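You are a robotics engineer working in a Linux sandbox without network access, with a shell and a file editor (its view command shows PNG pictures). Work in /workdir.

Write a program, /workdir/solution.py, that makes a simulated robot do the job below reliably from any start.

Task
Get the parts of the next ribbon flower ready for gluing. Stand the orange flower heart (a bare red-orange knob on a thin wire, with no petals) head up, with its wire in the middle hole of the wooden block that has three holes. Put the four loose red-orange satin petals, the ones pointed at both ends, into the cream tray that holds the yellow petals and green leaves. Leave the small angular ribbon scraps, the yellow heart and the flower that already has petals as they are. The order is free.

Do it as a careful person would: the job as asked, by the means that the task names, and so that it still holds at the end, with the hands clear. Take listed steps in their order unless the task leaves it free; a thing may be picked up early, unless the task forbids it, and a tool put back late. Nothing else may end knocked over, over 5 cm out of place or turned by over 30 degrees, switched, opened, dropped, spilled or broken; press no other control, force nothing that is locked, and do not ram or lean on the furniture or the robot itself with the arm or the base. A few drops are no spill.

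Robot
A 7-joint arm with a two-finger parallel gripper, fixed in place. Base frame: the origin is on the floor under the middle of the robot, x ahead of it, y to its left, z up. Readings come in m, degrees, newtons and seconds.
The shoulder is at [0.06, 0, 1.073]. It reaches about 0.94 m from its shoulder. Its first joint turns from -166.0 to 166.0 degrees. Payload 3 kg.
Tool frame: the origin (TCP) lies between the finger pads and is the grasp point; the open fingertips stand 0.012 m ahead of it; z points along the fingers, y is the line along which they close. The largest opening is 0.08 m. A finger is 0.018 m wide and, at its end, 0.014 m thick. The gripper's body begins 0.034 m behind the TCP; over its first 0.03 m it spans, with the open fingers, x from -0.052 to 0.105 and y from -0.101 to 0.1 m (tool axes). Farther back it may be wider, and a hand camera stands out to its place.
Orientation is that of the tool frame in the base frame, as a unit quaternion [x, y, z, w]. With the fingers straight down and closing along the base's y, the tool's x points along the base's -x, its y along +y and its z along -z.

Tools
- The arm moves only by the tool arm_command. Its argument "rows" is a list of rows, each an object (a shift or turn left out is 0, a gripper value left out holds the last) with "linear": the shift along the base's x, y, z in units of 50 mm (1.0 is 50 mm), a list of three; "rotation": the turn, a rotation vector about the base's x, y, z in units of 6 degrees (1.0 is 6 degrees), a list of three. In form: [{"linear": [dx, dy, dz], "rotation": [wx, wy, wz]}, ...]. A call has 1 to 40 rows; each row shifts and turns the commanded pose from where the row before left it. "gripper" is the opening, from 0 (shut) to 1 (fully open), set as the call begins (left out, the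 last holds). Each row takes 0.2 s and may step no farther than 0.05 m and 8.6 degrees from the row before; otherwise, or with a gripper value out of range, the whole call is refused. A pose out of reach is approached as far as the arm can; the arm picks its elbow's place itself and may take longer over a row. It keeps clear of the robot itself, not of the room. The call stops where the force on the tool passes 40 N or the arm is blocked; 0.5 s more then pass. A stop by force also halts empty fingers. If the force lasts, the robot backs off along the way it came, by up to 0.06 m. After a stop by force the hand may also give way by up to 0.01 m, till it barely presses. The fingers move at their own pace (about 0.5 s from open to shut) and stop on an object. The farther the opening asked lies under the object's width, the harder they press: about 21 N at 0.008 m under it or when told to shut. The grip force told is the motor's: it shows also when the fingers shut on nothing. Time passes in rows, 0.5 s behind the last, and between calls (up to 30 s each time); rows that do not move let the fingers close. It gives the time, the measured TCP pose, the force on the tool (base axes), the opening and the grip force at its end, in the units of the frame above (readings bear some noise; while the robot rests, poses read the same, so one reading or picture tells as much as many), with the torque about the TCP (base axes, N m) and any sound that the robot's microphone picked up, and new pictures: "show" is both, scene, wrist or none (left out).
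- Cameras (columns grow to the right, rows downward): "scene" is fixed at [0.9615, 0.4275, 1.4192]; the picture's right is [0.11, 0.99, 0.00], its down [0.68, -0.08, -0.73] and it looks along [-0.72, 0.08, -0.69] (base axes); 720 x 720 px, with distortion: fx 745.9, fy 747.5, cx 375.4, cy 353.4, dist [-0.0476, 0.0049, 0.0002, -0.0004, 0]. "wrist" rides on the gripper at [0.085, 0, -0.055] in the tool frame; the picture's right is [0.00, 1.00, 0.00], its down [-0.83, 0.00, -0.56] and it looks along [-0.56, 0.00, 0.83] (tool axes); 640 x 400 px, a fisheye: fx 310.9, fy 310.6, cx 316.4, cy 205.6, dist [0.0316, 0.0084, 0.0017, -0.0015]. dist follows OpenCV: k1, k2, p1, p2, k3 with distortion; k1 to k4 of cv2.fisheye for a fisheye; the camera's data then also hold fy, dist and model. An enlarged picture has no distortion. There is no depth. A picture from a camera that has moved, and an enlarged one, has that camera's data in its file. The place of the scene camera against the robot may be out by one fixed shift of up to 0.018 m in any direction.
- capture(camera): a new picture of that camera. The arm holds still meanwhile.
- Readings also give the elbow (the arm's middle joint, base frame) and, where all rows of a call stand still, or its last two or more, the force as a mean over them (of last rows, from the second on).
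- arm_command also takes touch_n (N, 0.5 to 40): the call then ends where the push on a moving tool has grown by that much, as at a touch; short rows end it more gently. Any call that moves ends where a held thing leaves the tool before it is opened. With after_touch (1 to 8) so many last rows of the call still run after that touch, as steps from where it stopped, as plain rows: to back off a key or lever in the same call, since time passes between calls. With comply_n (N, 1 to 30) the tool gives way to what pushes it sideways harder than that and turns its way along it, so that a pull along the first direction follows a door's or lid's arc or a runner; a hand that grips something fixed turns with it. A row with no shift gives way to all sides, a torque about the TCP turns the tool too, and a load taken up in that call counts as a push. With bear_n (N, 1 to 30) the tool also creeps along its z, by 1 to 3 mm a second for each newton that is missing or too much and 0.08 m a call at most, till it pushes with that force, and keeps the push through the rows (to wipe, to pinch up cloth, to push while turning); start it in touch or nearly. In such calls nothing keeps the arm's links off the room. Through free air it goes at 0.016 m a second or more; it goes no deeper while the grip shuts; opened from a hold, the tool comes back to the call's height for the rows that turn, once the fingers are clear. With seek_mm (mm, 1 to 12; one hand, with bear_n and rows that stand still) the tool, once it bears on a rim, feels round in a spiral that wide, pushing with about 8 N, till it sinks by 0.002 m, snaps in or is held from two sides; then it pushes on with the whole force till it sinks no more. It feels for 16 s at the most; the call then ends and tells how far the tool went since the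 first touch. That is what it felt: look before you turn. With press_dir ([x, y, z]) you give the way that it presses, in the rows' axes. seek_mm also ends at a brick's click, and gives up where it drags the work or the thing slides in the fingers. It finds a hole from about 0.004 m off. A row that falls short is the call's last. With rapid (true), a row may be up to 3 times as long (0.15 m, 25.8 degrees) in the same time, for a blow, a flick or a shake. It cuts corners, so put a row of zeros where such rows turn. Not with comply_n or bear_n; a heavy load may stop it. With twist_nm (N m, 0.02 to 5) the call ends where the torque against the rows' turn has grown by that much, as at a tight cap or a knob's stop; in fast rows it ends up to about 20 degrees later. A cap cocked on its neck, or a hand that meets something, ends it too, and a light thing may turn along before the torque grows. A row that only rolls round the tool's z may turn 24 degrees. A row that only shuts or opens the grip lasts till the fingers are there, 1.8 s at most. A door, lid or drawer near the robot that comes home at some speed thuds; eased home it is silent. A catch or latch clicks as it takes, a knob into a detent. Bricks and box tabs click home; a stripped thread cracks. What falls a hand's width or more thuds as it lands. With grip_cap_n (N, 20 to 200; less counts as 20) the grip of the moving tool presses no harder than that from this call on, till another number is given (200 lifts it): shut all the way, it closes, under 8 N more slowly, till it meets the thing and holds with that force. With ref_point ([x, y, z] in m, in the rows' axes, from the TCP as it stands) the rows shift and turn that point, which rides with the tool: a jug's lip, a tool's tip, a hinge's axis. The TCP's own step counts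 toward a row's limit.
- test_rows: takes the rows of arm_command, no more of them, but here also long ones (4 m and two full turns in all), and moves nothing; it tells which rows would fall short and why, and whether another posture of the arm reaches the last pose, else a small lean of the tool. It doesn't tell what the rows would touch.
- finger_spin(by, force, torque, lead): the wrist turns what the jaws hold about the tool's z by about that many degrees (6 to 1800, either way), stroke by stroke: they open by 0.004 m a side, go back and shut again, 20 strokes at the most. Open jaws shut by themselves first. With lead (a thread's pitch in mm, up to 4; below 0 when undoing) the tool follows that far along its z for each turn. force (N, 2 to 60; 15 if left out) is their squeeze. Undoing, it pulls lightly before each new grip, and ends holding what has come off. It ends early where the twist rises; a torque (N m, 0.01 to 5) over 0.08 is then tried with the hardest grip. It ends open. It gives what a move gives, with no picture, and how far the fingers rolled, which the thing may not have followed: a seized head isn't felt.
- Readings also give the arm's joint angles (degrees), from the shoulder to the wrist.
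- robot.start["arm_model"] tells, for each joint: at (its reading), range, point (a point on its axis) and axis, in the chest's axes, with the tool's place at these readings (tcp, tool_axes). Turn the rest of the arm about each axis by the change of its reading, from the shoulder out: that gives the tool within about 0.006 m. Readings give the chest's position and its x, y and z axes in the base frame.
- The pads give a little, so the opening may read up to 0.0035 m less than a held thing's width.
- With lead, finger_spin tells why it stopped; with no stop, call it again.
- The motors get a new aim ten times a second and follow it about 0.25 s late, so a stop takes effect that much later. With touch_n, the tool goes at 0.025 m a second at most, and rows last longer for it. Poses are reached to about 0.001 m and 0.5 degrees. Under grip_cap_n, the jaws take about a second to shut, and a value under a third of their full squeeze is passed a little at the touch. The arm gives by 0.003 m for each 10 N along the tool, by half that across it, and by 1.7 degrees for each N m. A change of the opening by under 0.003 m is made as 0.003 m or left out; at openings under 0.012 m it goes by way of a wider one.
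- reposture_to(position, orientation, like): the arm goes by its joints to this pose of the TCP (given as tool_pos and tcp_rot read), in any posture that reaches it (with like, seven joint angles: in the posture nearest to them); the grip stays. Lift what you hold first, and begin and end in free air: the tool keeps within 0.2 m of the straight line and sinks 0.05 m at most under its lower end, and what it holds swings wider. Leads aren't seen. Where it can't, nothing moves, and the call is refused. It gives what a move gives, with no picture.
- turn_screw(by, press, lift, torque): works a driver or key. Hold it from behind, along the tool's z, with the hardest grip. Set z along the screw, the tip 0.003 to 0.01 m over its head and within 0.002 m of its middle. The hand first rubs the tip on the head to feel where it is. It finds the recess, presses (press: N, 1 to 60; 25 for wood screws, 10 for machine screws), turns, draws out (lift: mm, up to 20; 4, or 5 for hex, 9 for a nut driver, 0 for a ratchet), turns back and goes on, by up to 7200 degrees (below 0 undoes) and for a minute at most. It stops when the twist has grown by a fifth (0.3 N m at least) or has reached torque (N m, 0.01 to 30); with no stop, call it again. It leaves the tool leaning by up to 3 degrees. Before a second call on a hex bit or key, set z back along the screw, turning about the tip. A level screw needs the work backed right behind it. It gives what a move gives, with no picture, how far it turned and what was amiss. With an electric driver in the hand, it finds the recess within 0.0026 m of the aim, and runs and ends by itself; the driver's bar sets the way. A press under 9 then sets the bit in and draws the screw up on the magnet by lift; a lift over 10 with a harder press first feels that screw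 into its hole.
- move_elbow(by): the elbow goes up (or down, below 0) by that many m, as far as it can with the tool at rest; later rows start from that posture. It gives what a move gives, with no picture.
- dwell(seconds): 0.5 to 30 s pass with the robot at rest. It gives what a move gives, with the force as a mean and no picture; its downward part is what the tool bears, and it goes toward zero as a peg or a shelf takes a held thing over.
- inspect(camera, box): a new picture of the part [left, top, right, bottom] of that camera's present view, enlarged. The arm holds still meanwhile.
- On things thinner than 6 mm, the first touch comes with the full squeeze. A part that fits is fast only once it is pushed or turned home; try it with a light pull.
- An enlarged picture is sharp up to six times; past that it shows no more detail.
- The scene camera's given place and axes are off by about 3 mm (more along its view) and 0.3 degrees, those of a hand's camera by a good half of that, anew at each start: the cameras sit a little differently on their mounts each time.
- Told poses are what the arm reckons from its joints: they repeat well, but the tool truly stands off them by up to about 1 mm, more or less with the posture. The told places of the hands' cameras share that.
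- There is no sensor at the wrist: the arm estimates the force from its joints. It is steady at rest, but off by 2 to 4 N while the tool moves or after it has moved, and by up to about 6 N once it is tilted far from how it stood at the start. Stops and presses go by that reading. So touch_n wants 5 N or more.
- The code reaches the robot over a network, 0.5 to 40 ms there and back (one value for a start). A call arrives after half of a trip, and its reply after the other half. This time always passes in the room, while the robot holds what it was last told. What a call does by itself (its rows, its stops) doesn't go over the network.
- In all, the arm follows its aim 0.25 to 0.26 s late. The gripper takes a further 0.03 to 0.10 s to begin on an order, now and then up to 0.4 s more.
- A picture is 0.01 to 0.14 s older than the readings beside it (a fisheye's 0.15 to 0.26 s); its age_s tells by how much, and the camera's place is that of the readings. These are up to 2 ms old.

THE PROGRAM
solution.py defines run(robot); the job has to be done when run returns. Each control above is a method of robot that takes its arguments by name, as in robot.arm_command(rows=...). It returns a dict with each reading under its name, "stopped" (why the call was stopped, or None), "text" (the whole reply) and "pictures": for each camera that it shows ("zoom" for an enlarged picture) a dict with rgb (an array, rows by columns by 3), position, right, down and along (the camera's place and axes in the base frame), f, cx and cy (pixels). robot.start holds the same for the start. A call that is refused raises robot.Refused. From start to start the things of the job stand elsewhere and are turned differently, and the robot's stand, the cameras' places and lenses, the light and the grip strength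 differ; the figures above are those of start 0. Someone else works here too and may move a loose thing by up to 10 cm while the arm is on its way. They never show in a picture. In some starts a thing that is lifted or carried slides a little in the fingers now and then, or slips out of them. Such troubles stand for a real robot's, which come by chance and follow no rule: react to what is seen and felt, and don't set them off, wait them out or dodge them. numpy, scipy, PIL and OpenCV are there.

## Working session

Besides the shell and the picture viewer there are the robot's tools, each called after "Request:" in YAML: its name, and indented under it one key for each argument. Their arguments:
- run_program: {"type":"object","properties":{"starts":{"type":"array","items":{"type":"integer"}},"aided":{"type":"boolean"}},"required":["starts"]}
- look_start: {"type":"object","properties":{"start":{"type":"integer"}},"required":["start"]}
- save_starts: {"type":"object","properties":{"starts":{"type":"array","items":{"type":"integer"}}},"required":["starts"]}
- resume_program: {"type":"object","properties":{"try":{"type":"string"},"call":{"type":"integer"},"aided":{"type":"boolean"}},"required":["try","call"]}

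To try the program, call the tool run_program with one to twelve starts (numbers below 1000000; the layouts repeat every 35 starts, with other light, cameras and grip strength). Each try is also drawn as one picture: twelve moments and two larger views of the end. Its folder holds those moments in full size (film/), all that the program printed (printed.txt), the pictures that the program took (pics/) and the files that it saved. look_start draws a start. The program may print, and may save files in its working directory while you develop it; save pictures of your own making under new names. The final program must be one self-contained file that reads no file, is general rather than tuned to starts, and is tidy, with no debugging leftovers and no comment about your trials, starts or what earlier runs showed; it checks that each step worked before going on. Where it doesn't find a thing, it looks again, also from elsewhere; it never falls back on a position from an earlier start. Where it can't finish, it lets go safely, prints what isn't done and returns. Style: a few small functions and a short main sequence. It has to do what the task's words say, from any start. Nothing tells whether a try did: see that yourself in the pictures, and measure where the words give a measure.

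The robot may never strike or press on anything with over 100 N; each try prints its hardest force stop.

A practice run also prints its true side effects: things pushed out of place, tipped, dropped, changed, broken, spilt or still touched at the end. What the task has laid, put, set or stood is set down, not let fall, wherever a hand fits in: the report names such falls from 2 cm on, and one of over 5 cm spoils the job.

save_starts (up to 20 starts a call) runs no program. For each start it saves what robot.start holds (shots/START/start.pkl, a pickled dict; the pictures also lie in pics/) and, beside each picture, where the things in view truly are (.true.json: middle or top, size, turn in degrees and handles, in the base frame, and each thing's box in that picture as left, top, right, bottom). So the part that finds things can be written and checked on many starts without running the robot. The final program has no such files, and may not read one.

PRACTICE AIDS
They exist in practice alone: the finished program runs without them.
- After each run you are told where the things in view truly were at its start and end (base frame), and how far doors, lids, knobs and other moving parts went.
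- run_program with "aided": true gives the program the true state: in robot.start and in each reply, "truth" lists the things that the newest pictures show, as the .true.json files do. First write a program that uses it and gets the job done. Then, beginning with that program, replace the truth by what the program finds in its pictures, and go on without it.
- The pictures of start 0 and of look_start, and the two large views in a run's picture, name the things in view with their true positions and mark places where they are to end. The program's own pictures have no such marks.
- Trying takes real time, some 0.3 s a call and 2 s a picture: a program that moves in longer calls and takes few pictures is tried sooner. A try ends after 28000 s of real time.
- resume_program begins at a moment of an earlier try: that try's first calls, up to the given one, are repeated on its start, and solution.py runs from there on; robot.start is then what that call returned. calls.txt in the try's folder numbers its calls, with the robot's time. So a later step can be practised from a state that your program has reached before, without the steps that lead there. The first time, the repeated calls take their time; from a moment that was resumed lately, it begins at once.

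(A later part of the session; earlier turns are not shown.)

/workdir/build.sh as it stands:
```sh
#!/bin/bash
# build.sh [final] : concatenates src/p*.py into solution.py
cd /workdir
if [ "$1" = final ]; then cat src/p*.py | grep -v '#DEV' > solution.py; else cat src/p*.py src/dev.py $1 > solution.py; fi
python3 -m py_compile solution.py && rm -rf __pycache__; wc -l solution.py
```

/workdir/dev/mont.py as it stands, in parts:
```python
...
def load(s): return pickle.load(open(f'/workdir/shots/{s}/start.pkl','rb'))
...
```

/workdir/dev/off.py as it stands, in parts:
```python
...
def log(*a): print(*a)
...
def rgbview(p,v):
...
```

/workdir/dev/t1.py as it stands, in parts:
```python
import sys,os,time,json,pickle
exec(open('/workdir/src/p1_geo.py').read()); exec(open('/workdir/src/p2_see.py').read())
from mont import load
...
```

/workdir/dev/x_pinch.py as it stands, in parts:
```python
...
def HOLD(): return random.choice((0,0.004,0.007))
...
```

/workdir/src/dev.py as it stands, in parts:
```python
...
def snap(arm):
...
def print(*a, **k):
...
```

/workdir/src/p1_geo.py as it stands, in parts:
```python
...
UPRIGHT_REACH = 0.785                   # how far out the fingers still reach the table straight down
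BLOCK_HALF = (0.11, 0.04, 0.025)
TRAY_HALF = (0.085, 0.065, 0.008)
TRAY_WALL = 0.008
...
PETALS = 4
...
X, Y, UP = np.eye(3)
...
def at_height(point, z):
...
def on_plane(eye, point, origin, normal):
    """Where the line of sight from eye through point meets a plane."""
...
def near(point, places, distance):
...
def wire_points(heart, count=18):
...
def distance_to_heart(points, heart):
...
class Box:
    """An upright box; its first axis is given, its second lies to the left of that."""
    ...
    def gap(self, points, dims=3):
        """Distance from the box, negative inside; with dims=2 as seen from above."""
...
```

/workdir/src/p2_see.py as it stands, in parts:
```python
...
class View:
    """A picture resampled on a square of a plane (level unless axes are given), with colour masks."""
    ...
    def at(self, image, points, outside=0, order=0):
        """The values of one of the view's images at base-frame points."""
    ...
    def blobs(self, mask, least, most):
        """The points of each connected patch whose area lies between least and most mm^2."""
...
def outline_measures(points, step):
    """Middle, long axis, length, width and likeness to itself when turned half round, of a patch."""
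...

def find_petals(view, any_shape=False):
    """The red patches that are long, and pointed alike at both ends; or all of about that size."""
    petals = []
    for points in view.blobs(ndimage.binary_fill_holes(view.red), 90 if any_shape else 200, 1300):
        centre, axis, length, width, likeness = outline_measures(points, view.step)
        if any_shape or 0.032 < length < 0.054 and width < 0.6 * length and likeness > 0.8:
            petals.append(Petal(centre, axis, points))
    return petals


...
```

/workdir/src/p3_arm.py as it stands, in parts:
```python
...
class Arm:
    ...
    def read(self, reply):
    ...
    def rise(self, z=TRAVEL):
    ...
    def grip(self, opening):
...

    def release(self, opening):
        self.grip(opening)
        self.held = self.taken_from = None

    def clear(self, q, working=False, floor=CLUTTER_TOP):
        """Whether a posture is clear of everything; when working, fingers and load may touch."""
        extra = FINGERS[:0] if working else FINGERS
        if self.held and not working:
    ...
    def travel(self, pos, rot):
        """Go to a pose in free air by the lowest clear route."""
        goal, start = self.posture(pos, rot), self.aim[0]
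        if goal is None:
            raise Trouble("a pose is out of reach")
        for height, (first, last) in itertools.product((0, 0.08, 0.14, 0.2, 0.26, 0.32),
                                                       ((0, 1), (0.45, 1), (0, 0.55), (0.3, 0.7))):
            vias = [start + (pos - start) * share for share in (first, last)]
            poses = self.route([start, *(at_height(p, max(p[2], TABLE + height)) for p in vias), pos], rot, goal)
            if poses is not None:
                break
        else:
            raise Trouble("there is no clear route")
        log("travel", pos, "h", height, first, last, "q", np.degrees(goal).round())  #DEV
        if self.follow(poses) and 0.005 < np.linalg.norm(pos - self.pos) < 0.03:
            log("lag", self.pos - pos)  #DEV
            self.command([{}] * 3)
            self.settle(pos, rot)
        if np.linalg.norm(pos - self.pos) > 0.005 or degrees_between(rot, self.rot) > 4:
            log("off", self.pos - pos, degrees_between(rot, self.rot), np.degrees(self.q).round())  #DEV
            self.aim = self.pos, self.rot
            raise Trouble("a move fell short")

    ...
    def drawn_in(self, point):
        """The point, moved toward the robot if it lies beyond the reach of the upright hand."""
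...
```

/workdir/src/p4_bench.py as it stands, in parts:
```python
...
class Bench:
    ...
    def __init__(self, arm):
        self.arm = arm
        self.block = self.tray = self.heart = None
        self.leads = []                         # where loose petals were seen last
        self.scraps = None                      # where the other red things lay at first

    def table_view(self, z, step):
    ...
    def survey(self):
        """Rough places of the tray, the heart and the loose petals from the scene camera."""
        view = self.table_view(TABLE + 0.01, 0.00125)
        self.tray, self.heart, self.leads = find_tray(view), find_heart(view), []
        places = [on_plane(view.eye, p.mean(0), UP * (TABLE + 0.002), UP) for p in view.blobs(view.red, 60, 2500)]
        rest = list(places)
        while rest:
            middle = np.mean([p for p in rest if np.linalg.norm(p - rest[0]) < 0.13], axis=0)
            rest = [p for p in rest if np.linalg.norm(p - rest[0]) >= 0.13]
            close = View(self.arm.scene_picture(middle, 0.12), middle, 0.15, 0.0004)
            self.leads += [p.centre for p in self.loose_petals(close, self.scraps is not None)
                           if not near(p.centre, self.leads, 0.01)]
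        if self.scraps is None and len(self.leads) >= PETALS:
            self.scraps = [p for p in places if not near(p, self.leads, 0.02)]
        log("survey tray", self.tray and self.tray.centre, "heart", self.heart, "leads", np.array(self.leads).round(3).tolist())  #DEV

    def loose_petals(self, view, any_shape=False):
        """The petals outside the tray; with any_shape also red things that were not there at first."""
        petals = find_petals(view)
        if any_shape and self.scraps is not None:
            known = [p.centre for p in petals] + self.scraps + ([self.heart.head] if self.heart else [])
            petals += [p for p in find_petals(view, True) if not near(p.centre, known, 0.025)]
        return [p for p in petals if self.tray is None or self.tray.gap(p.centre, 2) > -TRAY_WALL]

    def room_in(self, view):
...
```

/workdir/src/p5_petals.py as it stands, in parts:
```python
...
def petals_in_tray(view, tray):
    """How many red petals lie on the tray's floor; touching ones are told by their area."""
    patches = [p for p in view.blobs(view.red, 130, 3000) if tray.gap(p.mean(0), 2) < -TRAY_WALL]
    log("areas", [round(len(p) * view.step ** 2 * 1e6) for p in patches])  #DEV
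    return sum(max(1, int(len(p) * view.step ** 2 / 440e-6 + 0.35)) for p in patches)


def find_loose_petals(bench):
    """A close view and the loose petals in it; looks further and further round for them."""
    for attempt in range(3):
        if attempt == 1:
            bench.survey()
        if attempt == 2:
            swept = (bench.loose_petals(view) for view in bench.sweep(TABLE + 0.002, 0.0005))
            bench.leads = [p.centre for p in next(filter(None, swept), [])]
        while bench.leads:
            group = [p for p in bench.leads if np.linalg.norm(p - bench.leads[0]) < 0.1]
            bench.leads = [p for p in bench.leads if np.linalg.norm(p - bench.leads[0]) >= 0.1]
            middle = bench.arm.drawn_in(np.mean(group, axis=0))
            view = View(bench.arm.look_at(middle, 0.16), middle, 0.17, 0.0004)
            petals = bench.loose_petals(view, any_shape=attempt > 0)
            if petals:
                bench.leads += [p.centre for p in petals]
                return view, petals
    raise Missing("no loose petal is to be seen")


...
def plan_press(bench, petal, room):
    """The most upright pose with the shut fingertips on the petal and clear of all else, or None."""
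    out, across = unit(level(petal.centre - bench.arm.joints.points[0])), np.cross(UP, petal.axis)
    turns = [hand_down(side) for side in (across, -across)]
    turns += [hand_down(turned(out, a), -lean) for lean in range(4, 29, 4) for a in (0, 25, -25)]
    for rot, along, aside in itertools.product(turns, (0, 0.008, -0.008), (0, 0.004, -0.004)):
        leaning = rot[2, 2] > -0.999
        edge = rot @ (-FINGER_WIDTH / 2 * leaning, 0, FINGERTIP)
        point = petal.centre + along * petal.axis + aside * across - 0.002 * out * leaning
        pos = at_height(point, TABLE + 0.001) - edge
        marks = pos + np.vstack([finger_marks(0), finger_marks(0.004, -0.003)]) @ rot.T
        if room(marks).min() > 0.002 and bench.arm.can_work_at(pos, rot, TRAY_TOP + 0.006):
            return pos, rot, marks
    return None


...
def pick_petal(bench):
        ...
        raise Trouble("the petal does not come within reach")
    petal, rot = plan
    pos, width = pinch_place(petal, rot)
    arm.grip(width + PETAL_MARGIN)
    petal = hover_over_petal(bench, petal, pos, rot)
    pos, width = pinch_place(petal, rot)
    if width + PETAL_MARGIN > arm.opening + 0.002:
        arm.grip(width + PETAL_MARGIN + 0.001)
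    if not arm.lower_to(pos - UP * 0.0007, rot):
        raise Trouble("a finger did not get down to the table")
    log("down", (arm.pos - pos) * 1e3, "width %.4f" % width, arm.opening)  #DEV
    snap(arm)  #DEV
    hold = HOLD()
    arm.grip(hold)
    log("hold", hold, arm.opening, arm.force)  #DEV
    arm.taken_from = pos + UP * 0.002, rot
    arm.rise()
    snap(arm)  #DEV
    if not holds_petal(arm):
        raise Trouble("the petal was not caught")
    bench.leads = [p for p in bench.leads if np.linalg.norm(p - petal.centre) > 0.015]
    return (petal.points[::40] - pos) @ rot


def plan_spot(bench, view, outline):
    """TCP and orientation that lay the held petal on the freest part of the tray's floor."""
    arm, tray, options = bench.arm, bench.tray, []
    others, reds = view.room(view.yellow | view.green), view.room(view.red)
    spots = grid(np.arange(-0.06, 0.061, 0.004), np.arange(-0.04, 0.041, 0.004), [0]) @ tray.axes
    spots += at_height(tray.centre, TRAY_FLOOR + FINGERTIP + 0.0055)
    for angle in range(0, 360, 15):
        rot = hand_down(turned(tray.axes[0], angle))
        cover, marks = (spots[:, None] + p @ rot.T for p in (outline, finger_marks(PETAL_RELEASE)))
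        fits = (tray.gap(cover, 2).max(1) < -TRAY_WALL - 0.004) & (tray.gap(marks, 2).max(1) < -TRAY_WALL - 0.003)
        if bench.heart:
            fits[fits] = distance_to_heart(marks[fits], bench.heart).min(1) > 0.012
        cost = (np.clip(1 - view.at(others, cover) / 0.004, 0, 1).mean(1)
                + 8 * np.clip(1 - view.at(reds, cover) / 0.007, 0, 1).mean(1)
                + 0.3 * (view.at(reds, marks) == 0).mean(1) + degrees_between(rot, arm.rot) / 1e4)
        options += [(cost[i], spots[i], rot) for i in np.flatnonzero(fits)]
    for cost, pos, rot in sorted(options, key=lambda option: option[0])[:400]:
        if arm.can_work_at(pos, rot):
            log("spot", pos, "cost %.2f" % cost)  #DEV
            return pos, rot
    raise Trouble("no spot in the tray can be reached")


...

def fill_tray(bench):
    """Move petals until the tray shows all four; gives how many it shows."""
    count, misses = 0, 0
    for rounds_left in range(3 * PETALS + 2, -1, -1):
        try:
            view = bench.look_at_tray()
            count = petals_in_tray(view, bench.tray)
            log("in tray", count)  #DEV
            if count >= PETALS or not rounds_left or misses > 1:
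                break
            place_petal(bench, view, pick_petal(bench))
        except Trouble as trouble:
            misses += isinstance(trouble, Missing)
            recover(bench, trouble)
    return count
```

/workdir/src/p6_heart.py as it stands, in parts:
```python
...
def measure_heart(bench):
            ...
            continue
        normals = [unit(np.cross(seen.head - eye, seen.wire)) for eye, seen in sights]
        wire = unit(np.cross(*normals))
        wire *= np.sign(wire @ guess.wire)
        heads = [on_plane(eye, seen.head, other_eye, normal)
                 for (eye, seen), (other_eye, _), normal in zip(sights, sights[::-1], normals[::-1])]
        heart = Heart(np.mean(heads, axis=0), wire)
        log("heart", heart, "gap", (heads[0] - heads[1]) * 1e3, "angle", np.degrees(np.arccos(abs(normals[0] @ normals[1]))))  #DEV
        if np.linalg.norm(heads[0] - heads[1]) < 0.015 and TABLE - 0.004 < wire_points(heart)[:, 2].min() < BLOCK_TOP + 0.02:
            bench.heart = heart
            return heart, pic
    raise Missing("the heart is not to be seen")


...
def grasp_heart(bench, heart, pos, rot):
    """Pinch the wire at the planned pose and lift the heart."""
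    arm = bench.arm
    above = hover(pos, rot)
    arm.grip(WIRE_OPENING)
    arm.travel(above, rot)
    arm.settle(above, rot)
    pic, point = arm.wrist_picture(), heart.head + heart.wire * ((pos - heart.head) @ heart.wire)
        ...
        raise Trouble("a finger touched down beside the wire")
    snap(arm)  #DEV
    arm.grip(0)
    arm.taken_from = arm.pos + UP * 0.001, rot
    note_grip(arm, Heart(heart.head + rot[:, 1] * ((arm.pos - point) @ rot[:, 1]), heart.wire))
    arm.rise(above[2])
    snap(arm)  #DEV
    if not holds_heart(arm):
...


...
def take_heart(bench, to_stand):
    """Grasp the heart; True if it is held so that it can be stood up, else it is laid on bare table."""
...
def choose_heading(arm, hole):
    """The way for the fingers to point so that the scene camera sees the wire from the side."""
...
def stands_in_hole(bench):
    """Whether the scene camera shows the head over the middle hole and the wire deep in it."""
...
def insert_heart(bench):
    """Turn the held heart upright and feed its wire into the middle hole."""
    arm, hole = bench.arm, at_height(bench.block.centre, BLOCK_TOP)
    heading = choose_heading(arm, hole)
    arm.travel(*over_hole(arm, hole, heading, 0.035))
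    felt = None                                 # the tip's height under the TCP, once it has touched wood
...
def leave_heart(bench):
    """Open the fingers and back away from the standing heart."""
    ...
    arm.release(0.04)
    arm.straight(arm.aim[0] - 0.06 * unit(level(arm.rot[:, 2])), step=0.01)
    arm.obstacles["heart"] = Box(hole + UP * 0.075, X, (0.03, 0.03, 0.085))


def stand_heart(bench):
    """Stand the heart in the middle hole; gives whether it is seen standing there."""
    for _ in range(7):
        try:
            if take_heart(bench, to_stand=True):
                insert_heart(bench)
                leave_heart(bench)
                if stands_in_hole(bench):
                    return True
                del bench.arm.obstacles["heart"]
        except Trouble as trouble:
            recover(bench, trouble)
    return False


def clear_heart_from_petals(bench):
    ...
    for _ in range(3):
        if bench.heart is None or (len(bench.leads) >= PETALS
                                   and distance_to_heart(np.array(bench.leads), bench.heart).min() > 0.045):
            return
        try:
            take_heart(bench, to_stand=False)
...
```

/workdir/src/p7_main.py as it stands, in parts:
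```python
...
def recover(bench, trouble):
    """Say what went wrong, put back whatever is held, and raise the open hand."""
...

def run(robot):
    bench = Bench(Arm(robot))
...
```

View /tmp/a.png

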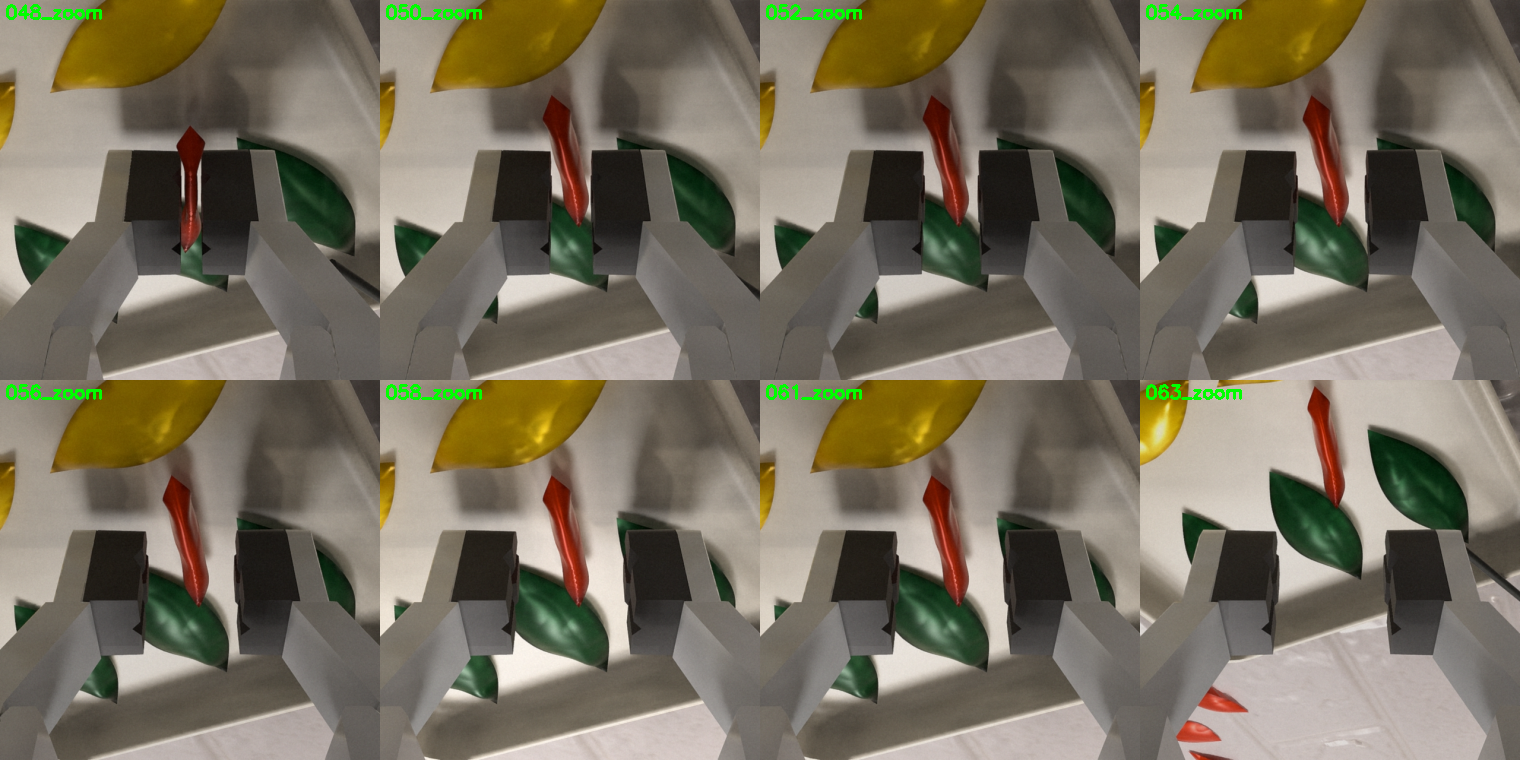

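```bash
cd /workdir && python3 - <<'EOF'
import re
def sub(f,a,b):
    s=open(f).read(); assert s.count(a)==1,(f,a,s.count(a)); open(f,'w').write(s.replace(a,b))
f='src/p2_see.py'
sub(f,'''def find_petals(view, any_shape=False):
    """The red patches that are long, and pointed alike at both ends; or all of about that size."""
    petals = []
    for points in view.blobs(ndimage.binary_fill_holes(view.red), 90 if any_shape else 200, 1300):
        centre, axis, length, width, likeness = outline_measures(points, view.step)
        if any_shape or 0.032 < length < 0.054 and width < 0.6 * length and likeness > 0.8:
''','''def find_petals(view, any_shape=False):
    """The red patches that are long and pointed alike at both ends, or as long and folded narrow."""
    petals = []
    for points in view.blobs(ndimage.binary_fill_holes(view.red), 90, 1300):
        centre, axis, length, width, likeness = outline_measures(points, view.step)
        flat, folded = width < 0.6 * length and likeness > 0.8, width < 0.38 * length and likeness > 0.65
        if any_shape or 0.031 < length < 0.054 and (flat or folded):
''')
f='src/p3_arm.py'
sub(f,'''    def release(self, opening):
        self.grip(opening)
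''','''    def release(self, opening):
        """Open little by little at first, so that nothing springs out."""
        for eased in self.opening + np.array([0.0035, 0.007, 0.0105]):
            if eased < opening - 0.003:
                self.grip(eased)
        self.grip(opening)
''')
sub(f,"vias = [start + (pos - start) * share for share in (first, last)]","vias = [self.drawn_in(start + (pos - start) * share) for share in (first, last)]")
f='src/p4_bench.py'
sub(f,"        self.scraps = None                      # where the other red things lay at first\n","")
sub(f,'''        places = [on_plane(view.eye, p.mean(0), UP * (TABLE + 0.002), UP) for p in view.blobs(view.red, 60, 2500)]
        rest = list(places)
''','''        rest = [on_plane(view.eye, p.mean(0), UP * (TABLE + 0.002), UP) for p in view.blobs(view.red, 60, 2500)]
''')
sub(f,'''            self.leads += [p.centre for p in self.loose_petals(close, self.scraps is not None)
                           if not near(p.centre, self.leads, 0.01)]
        if self.scraps is None and len(self.leads) >= PETALS:
            self.scraps = [p for p in places if not near(p, self.leads, 0.02)]
''','''            self.leads += [p.centre for p in self.loose_petals(close) if not near(p.centre, self.leads, 0.01)]
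''')
sub(f,'''    def loose_petals(self, view, any_shape=False):
        """The petals outside the tray; with any_shape also red things that were not there at first."""
        petals = find_petals(view)
        if any_shape and self.scraps is not None:
            known = [p.centre for p in petals] + self.scraps + ([self.heart.head] if self.heart else [])
            petals += [p for p in find_petals(view, True) if not near(p.centre, known, 0.025)]
        return [p for p in petals if self.tray is None or self.tray.gap(p.centre, 2) > -TRAY_WALL]
''','''    def loose_petals(self, view):
        return [p for p in find_petals(view) if self.tray is None or self.tray.gap(p.centre, 2) > -TRAY_WALL]
''')
f='src/p5_petals.py'
sub(f,"view.blobs(view.red, 130, 3000)","view.blobs(view.seen & (view.warm > 0.55), 60, 3000)")
sub(f,"int(len(p) * view.step ** 2 / 440e-6 + 0.35)","int(len(p) * view.step ** 2 / 480e-6 + 0.9)")
sub(f,"bench.loose_petals(view, any_shape=attempt > 0)","bench.loose_petals(view)")
sub(f,'''    for rot, along, aside in itertools.product(turns, (0, 0.008, -0.008), (0, 0.004, -0.004)):
        leaning = rot[2, 2] > -0.999
        edge = rot @ (-FINGER_WIDTH / 2 * leaning, 0, FINGERTIP)
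        point = petal.centre + along * petal.axis + aside * across - 0.002 * out * leaning
        pos = at_height(point, TABLE + 0.001) - edge
''','''    for aside, rot, along in itertools.product((0, 0.004, -0.004), turns, (0, 0.008, -0.008)):
        edge = rot @ (-FINGER_WIDTH / 2 * (rot[2, 2] > -0.999), 0, FINGERTIP)
        pos = at_height(petal.centre + along * petal.axis + aside * across, TABLE - 0.001) - edge
''')
sub(f,"pos - UP * 0.0007","pos - UP * 0.002")
sub(f,'''    hold = HOLD()
    arm.grip(hold)
    log("hold", hold, arm.opening, arm.force)  #DEV
''','''    arm.grip(width / 2)
    log("hold", arm.opening, arm.force)  #DEV
''')
sub(f,"TRAY_FLOOR + FINGERTIP + 0.0055","TRAY_FLOOR + FINGERTIP + 0.004")
sub(f,"+ 0.3 * (view.at(reds, marks) == 0).mean(1) +","+ 0.3 * (np.minimum(view.at(reds, marks), view.at(others, marks)) == 0).mean(1)\n                +")
sub(f,"if count >= PETALS or not rounds_left or misses > 1:","if count >= PETALS and not bench.leads or not rounds_left or misses > 1:")
f='src/p6_heart.py'
sub(f,'''        if np.linalg.norm(heads[0] - heads[1]) < 0.015 and TABLE - 0.004 < wire_points(heart)[:, 2].min() < BLOCK_TOP + 0.02:
''','''        lying = abs(wire[2]) < 0.5 and TABLE - 0.004 < wire_points(heart)[:, 2].min() < BLOCK_TOP + 0.02
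        if lying and np.linalg.norm(heads[0] - heads[1]) < 0.015:
''')
sub(f,'''    heading = choose_heading(arm, hole)
''','''    arm.obstacles.pop("heart", None)
    heading = choose_heading(arm, hole)
''')
sub(f,'''    """Stand the heart in the middle hole; gives whether it is seen standing there."""
    for _ in range(7):
        try:
            if take_heart(bench, to_stand=True):
                insert_heart(bench)
                leave_heart(bench)
                if stands_in_hole(bench):
                    return True
                del bench.arm.obstacles["heart"]
        except Trouble as trouble:
            recover(bench, trouble)
    return False
''','''    """Stand the heart in the middle hole, after laying it aside if its grasp needs that."""
    for _ in range(5):
        try:
            if take_heart(bench, to_stand=True):
                insert_heart(bench)
                leave_heart(bench)
                return
        except Trouble as trouble:
            recover(bench, trouble)
            if isinstance(trouble, Missing):
                return
''')
f='src/p7_main.py'
sub(f,'''def run(robot):''','''def heart_stands(bench):
    """Move the arm out of the way and see whether the heart stands in its hole."""
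    try:
        bench.arm.travel(*bench.arm.home)
    except Trouble as trouble:
        recover(bench, trouble)
    return stands_in_hole(bench)


def run(robot):''')
sub(f,'''    fill_tray(bench)
    standing = stand_heart(bench)
    count = fill_tray(bench)
''','''    fill_tray(bench)
    for _ in range(3):
        stand_heart(bench)
        count = fill_tray(bench)
        standing = heart_stands(bench)
        if standing:
            break
''')
EOF
./build.sh; cat > dev/t_shape.py <<'EOF'
exec(open('/workdir/dev/off.py').read())
# petal finder on all saved scene pictures: count + distance from truth
bad=0
for s in range(70):
    st=pickle.load(open(f'/workdir/shots/{s}/start.pkl','rb')); p=st['pictures']['scene']
    c=on_plane(p["position"], p["position"]+p["along"], UP*0.762, UP)
    v=View(p,c,0.6,0.0008); v.red&=np.linalg.norm(v.points-(0.06,0,1.07),axis=-1)<1.03
    ps=find_petals(v)
    if len(ps)!=4: print(s,len(ps),[(q.centre[:2].round(2).tolist(),np.round(outline_measures(q.points,v.step)[2:],3).tolist()) for q in ps if len(ps)>4])
EOF
python3 dev/t_shape.py
```

```text
1326 solution.py
2 3 []
9 3 []
11 5 [([0.87, 0.38], [0.045, 0.023, 0.974]), ([0.54, 0.59], [0.035, 0.016, 0.94]), ([0.5, 0.6], [0.034, 0.013, 0.924]), ([0.54, 0.62], [0.036, 0.019, 0.958]), ([0.52, 0.66], [0.037, 0.018, 0.879])]
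15 5 [([0.53, 0.55], [0.032, 0.013, 0.922]), ([0.58, 0.54], [0.032, 0.014, 0.936]), ([0.58, 0.58], [0.033, 0.02, 0.995]), ([0.55, 0.61], [0.032, 0.015, 0.858]), ([-0.05, 0.97], [0.044, 0.023, 0.848])]
34 1 []
37 1 []
40 3 []
41 1 []
44 5 [([0.43, 0.63], [0.041, 0.023, 0.956]), ([0.51, 0.67], [0.034, 0.014, 0.937]), ([0.55, 0.66], [0.034, 0.013, 0.93]), ([0.55, 0.7], [0.034, 0.019, 0.954]), ([0.53, 0.73], [0.034, 0.017, 0.89])]
46 5 [([0.5, 0.61], [0.033, 0.013, 0.94]), ([0.54, 0.6], [0.031, 0.014, 0.934]), ([0.54, 0.63], [0.033, 0.019, 0.965]), ([0.52, 0.67], [0.034, 0.016, 0.863]), ([0.21, 0.97], [0.037, 0.013, 0.796])]
47 5 [([0.8, 0.34], [0.049, 0.024, 0.943]), ([0.55, 0.65], [0.035, 0.015, 0.925]), ([0.5, 0.66], [0.033, 0.013, 0.91]), ([0.55, 0.69], [0.035, 0.018, 0.975]), ([0.52, 0.72], [0.036, 0.018, 0.871])]
53 2 []
55 5 [([0.51, 0.6], [0.035, 0.013, 0.926]), ([0.56, 0.59], [0.034, 0.014, 0.912]), ([0.56, 0.62], [0.035, 0.02, 0.942]), ([0.53, 0.66], [0.035, 0.016, 0.858]), ([0.23, 0.96], [0.041, 0.016, 0.876])]
59 3 []
61 5 [([0.5, 0.59], [0.035, 0.014, 0.941]), ([0.54, 0.58], [0.034, 0.014, 0.93]), ([0.54, 0.61], [0.035, 0.02, 0.961]), ([0.52, 0.65], [0.035, 0.017, 0.89]), ([0.0, 0.94], [0.031, 0.016, 0.886])]
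63 1 []
67 5 [([0.51, 0.6], [0.033, 0.013, 0.925]), ([0.55, 0.59], [0.032, 0.013, 0.937]), ([0.53, 0.66], [0.033, 0.015, 0.867]), ([0.23, 0.96], [0.044, 0.02, 0.842]), ([0.01, 0.97], [0.031, 0.01, 0.903])]
69 3 []
```

```bash
cd /workdir && cat > dev/t2.py <<'EOF'
exec(open('/workdir/dev/off.py').read())
ims=[]
for s,c in [(11,(0.87,0.38)),(15,(-0.05,0.97)),(46,(0.21,0.97)),(47,(0.8,0.34)),(55,(0.23,0.96)),(61,(0,0.94)),(67,(0.23,0.96)),(44,(0.43,0.63))]:
    st=pickle.load(open(f'/workdir/shots/{s}/start.pkl','rb')); p=st['pictures']['scene']
    v=View(p,np.array([*c,0.762]),0.15,0.001); im=rgbview(p,v); cv2.putText(im,str(s),(5,22),0,0.8,(0,255,0),2); ims.append(im[:299,:299])
cv2.imwrite('/tmp/a.png',np.vstack([np.hstack(ims[:4]),np.hstack(ims[4:])]))
EOF
python3 dev/t2.py
```

```text
(no output)
```

View /tmp/a.png

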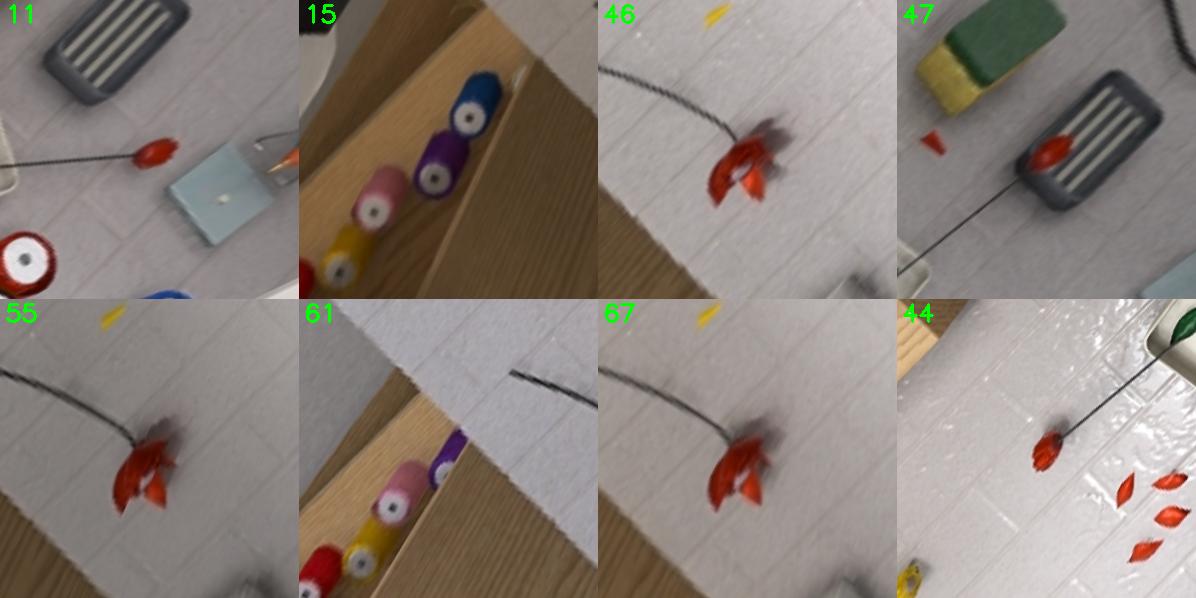

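```bash
cd /workdir && cat > dev/ed.py <<'EOF'
def sub(f,a,b):
    f='/workdir/src/'+f; s=open(f).read(); assert s.count(a)==1,(f,a,s.count(a)); open(f,'w').write(s.replace(a,b))
EOF
python3 - <<'EOF'
exec(open('/workdir/dev/ed.py').read())
f='p4_bench.py'
sub(f,'''    def loose_petals(self, view):
        return [p for p in find_petals(view) if self.tray is None or self.tray.gap(p.centre, 2) > -TRAY_WALL]
''','''    def loose_petals(self, view):
        """The petals about the robot that lie outside the tray; the heart's head is none."""
        return [p for p in find_petals(view) if near(p.centre, self.arm.joints.points[:1], FULL_REACH)
                and not (self.heart and near(p.centre, [self.heart.head], 0.022))
                and not (self.tray and self.tray.gap(p.centre, 2) < -TRAY_WALL)]
''')
sub(f,"        self.leads = []                         # where loose petals were seen last\n","        self.leads = []                         # where loose petals were seen last\n        self.placed = 0                         # how many have been laid in the tray\n")
sub('p1_geo.py',"BLOCK_HALF =","FULL_REACH = 0.92                       # beyond this nothing can be touched\nBLOCK_HALF =")
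f='p5_petals.py'
sub(f,'''            if count >= PETALS and not bench.leads or not rounds_left or misses > 1:
                break
''','''            done = count >= PETALS and (bench.placed >= PETALS or not bench.leads)
            if done or not rounds_left or misses > 1:
                break
''')
sub(f,'''    snap(arm)  #DEV
    arm.rise()


def fill_tray''','''    snap(arm)  #DEV
    arm.rise()
    bench.placed += 1


def fill_tray''')
f='p6_heart.py'
sub(f,'''        if bench.heart is None or (len(bench.leads) >= PETALS
                                   and distance_to_heart(np.array(bench.leads), bench.heart).min() > 0.045):
            return
''','''        room = 0.045 if len(bench.leads) >= PETALS else 0.09        # it may hide a petal
        if not (bench.heart and any(distance_to_heart(lead, bench.heart) < room for lead in bench.leads)):
            return
''')
sub(f,'''    arm.obstacles["heart"] = Box(hole + UP * 0.075, X, (0.03, 0.03, 0.085))
''','''    arm.obstacles["heart"] = Box(hole + UP * 0.075, X, (0.03, 0.03, 0.085))
    bench.heart = None
''')
EOF
./build.sh
```

```text
1334 solution.py
```

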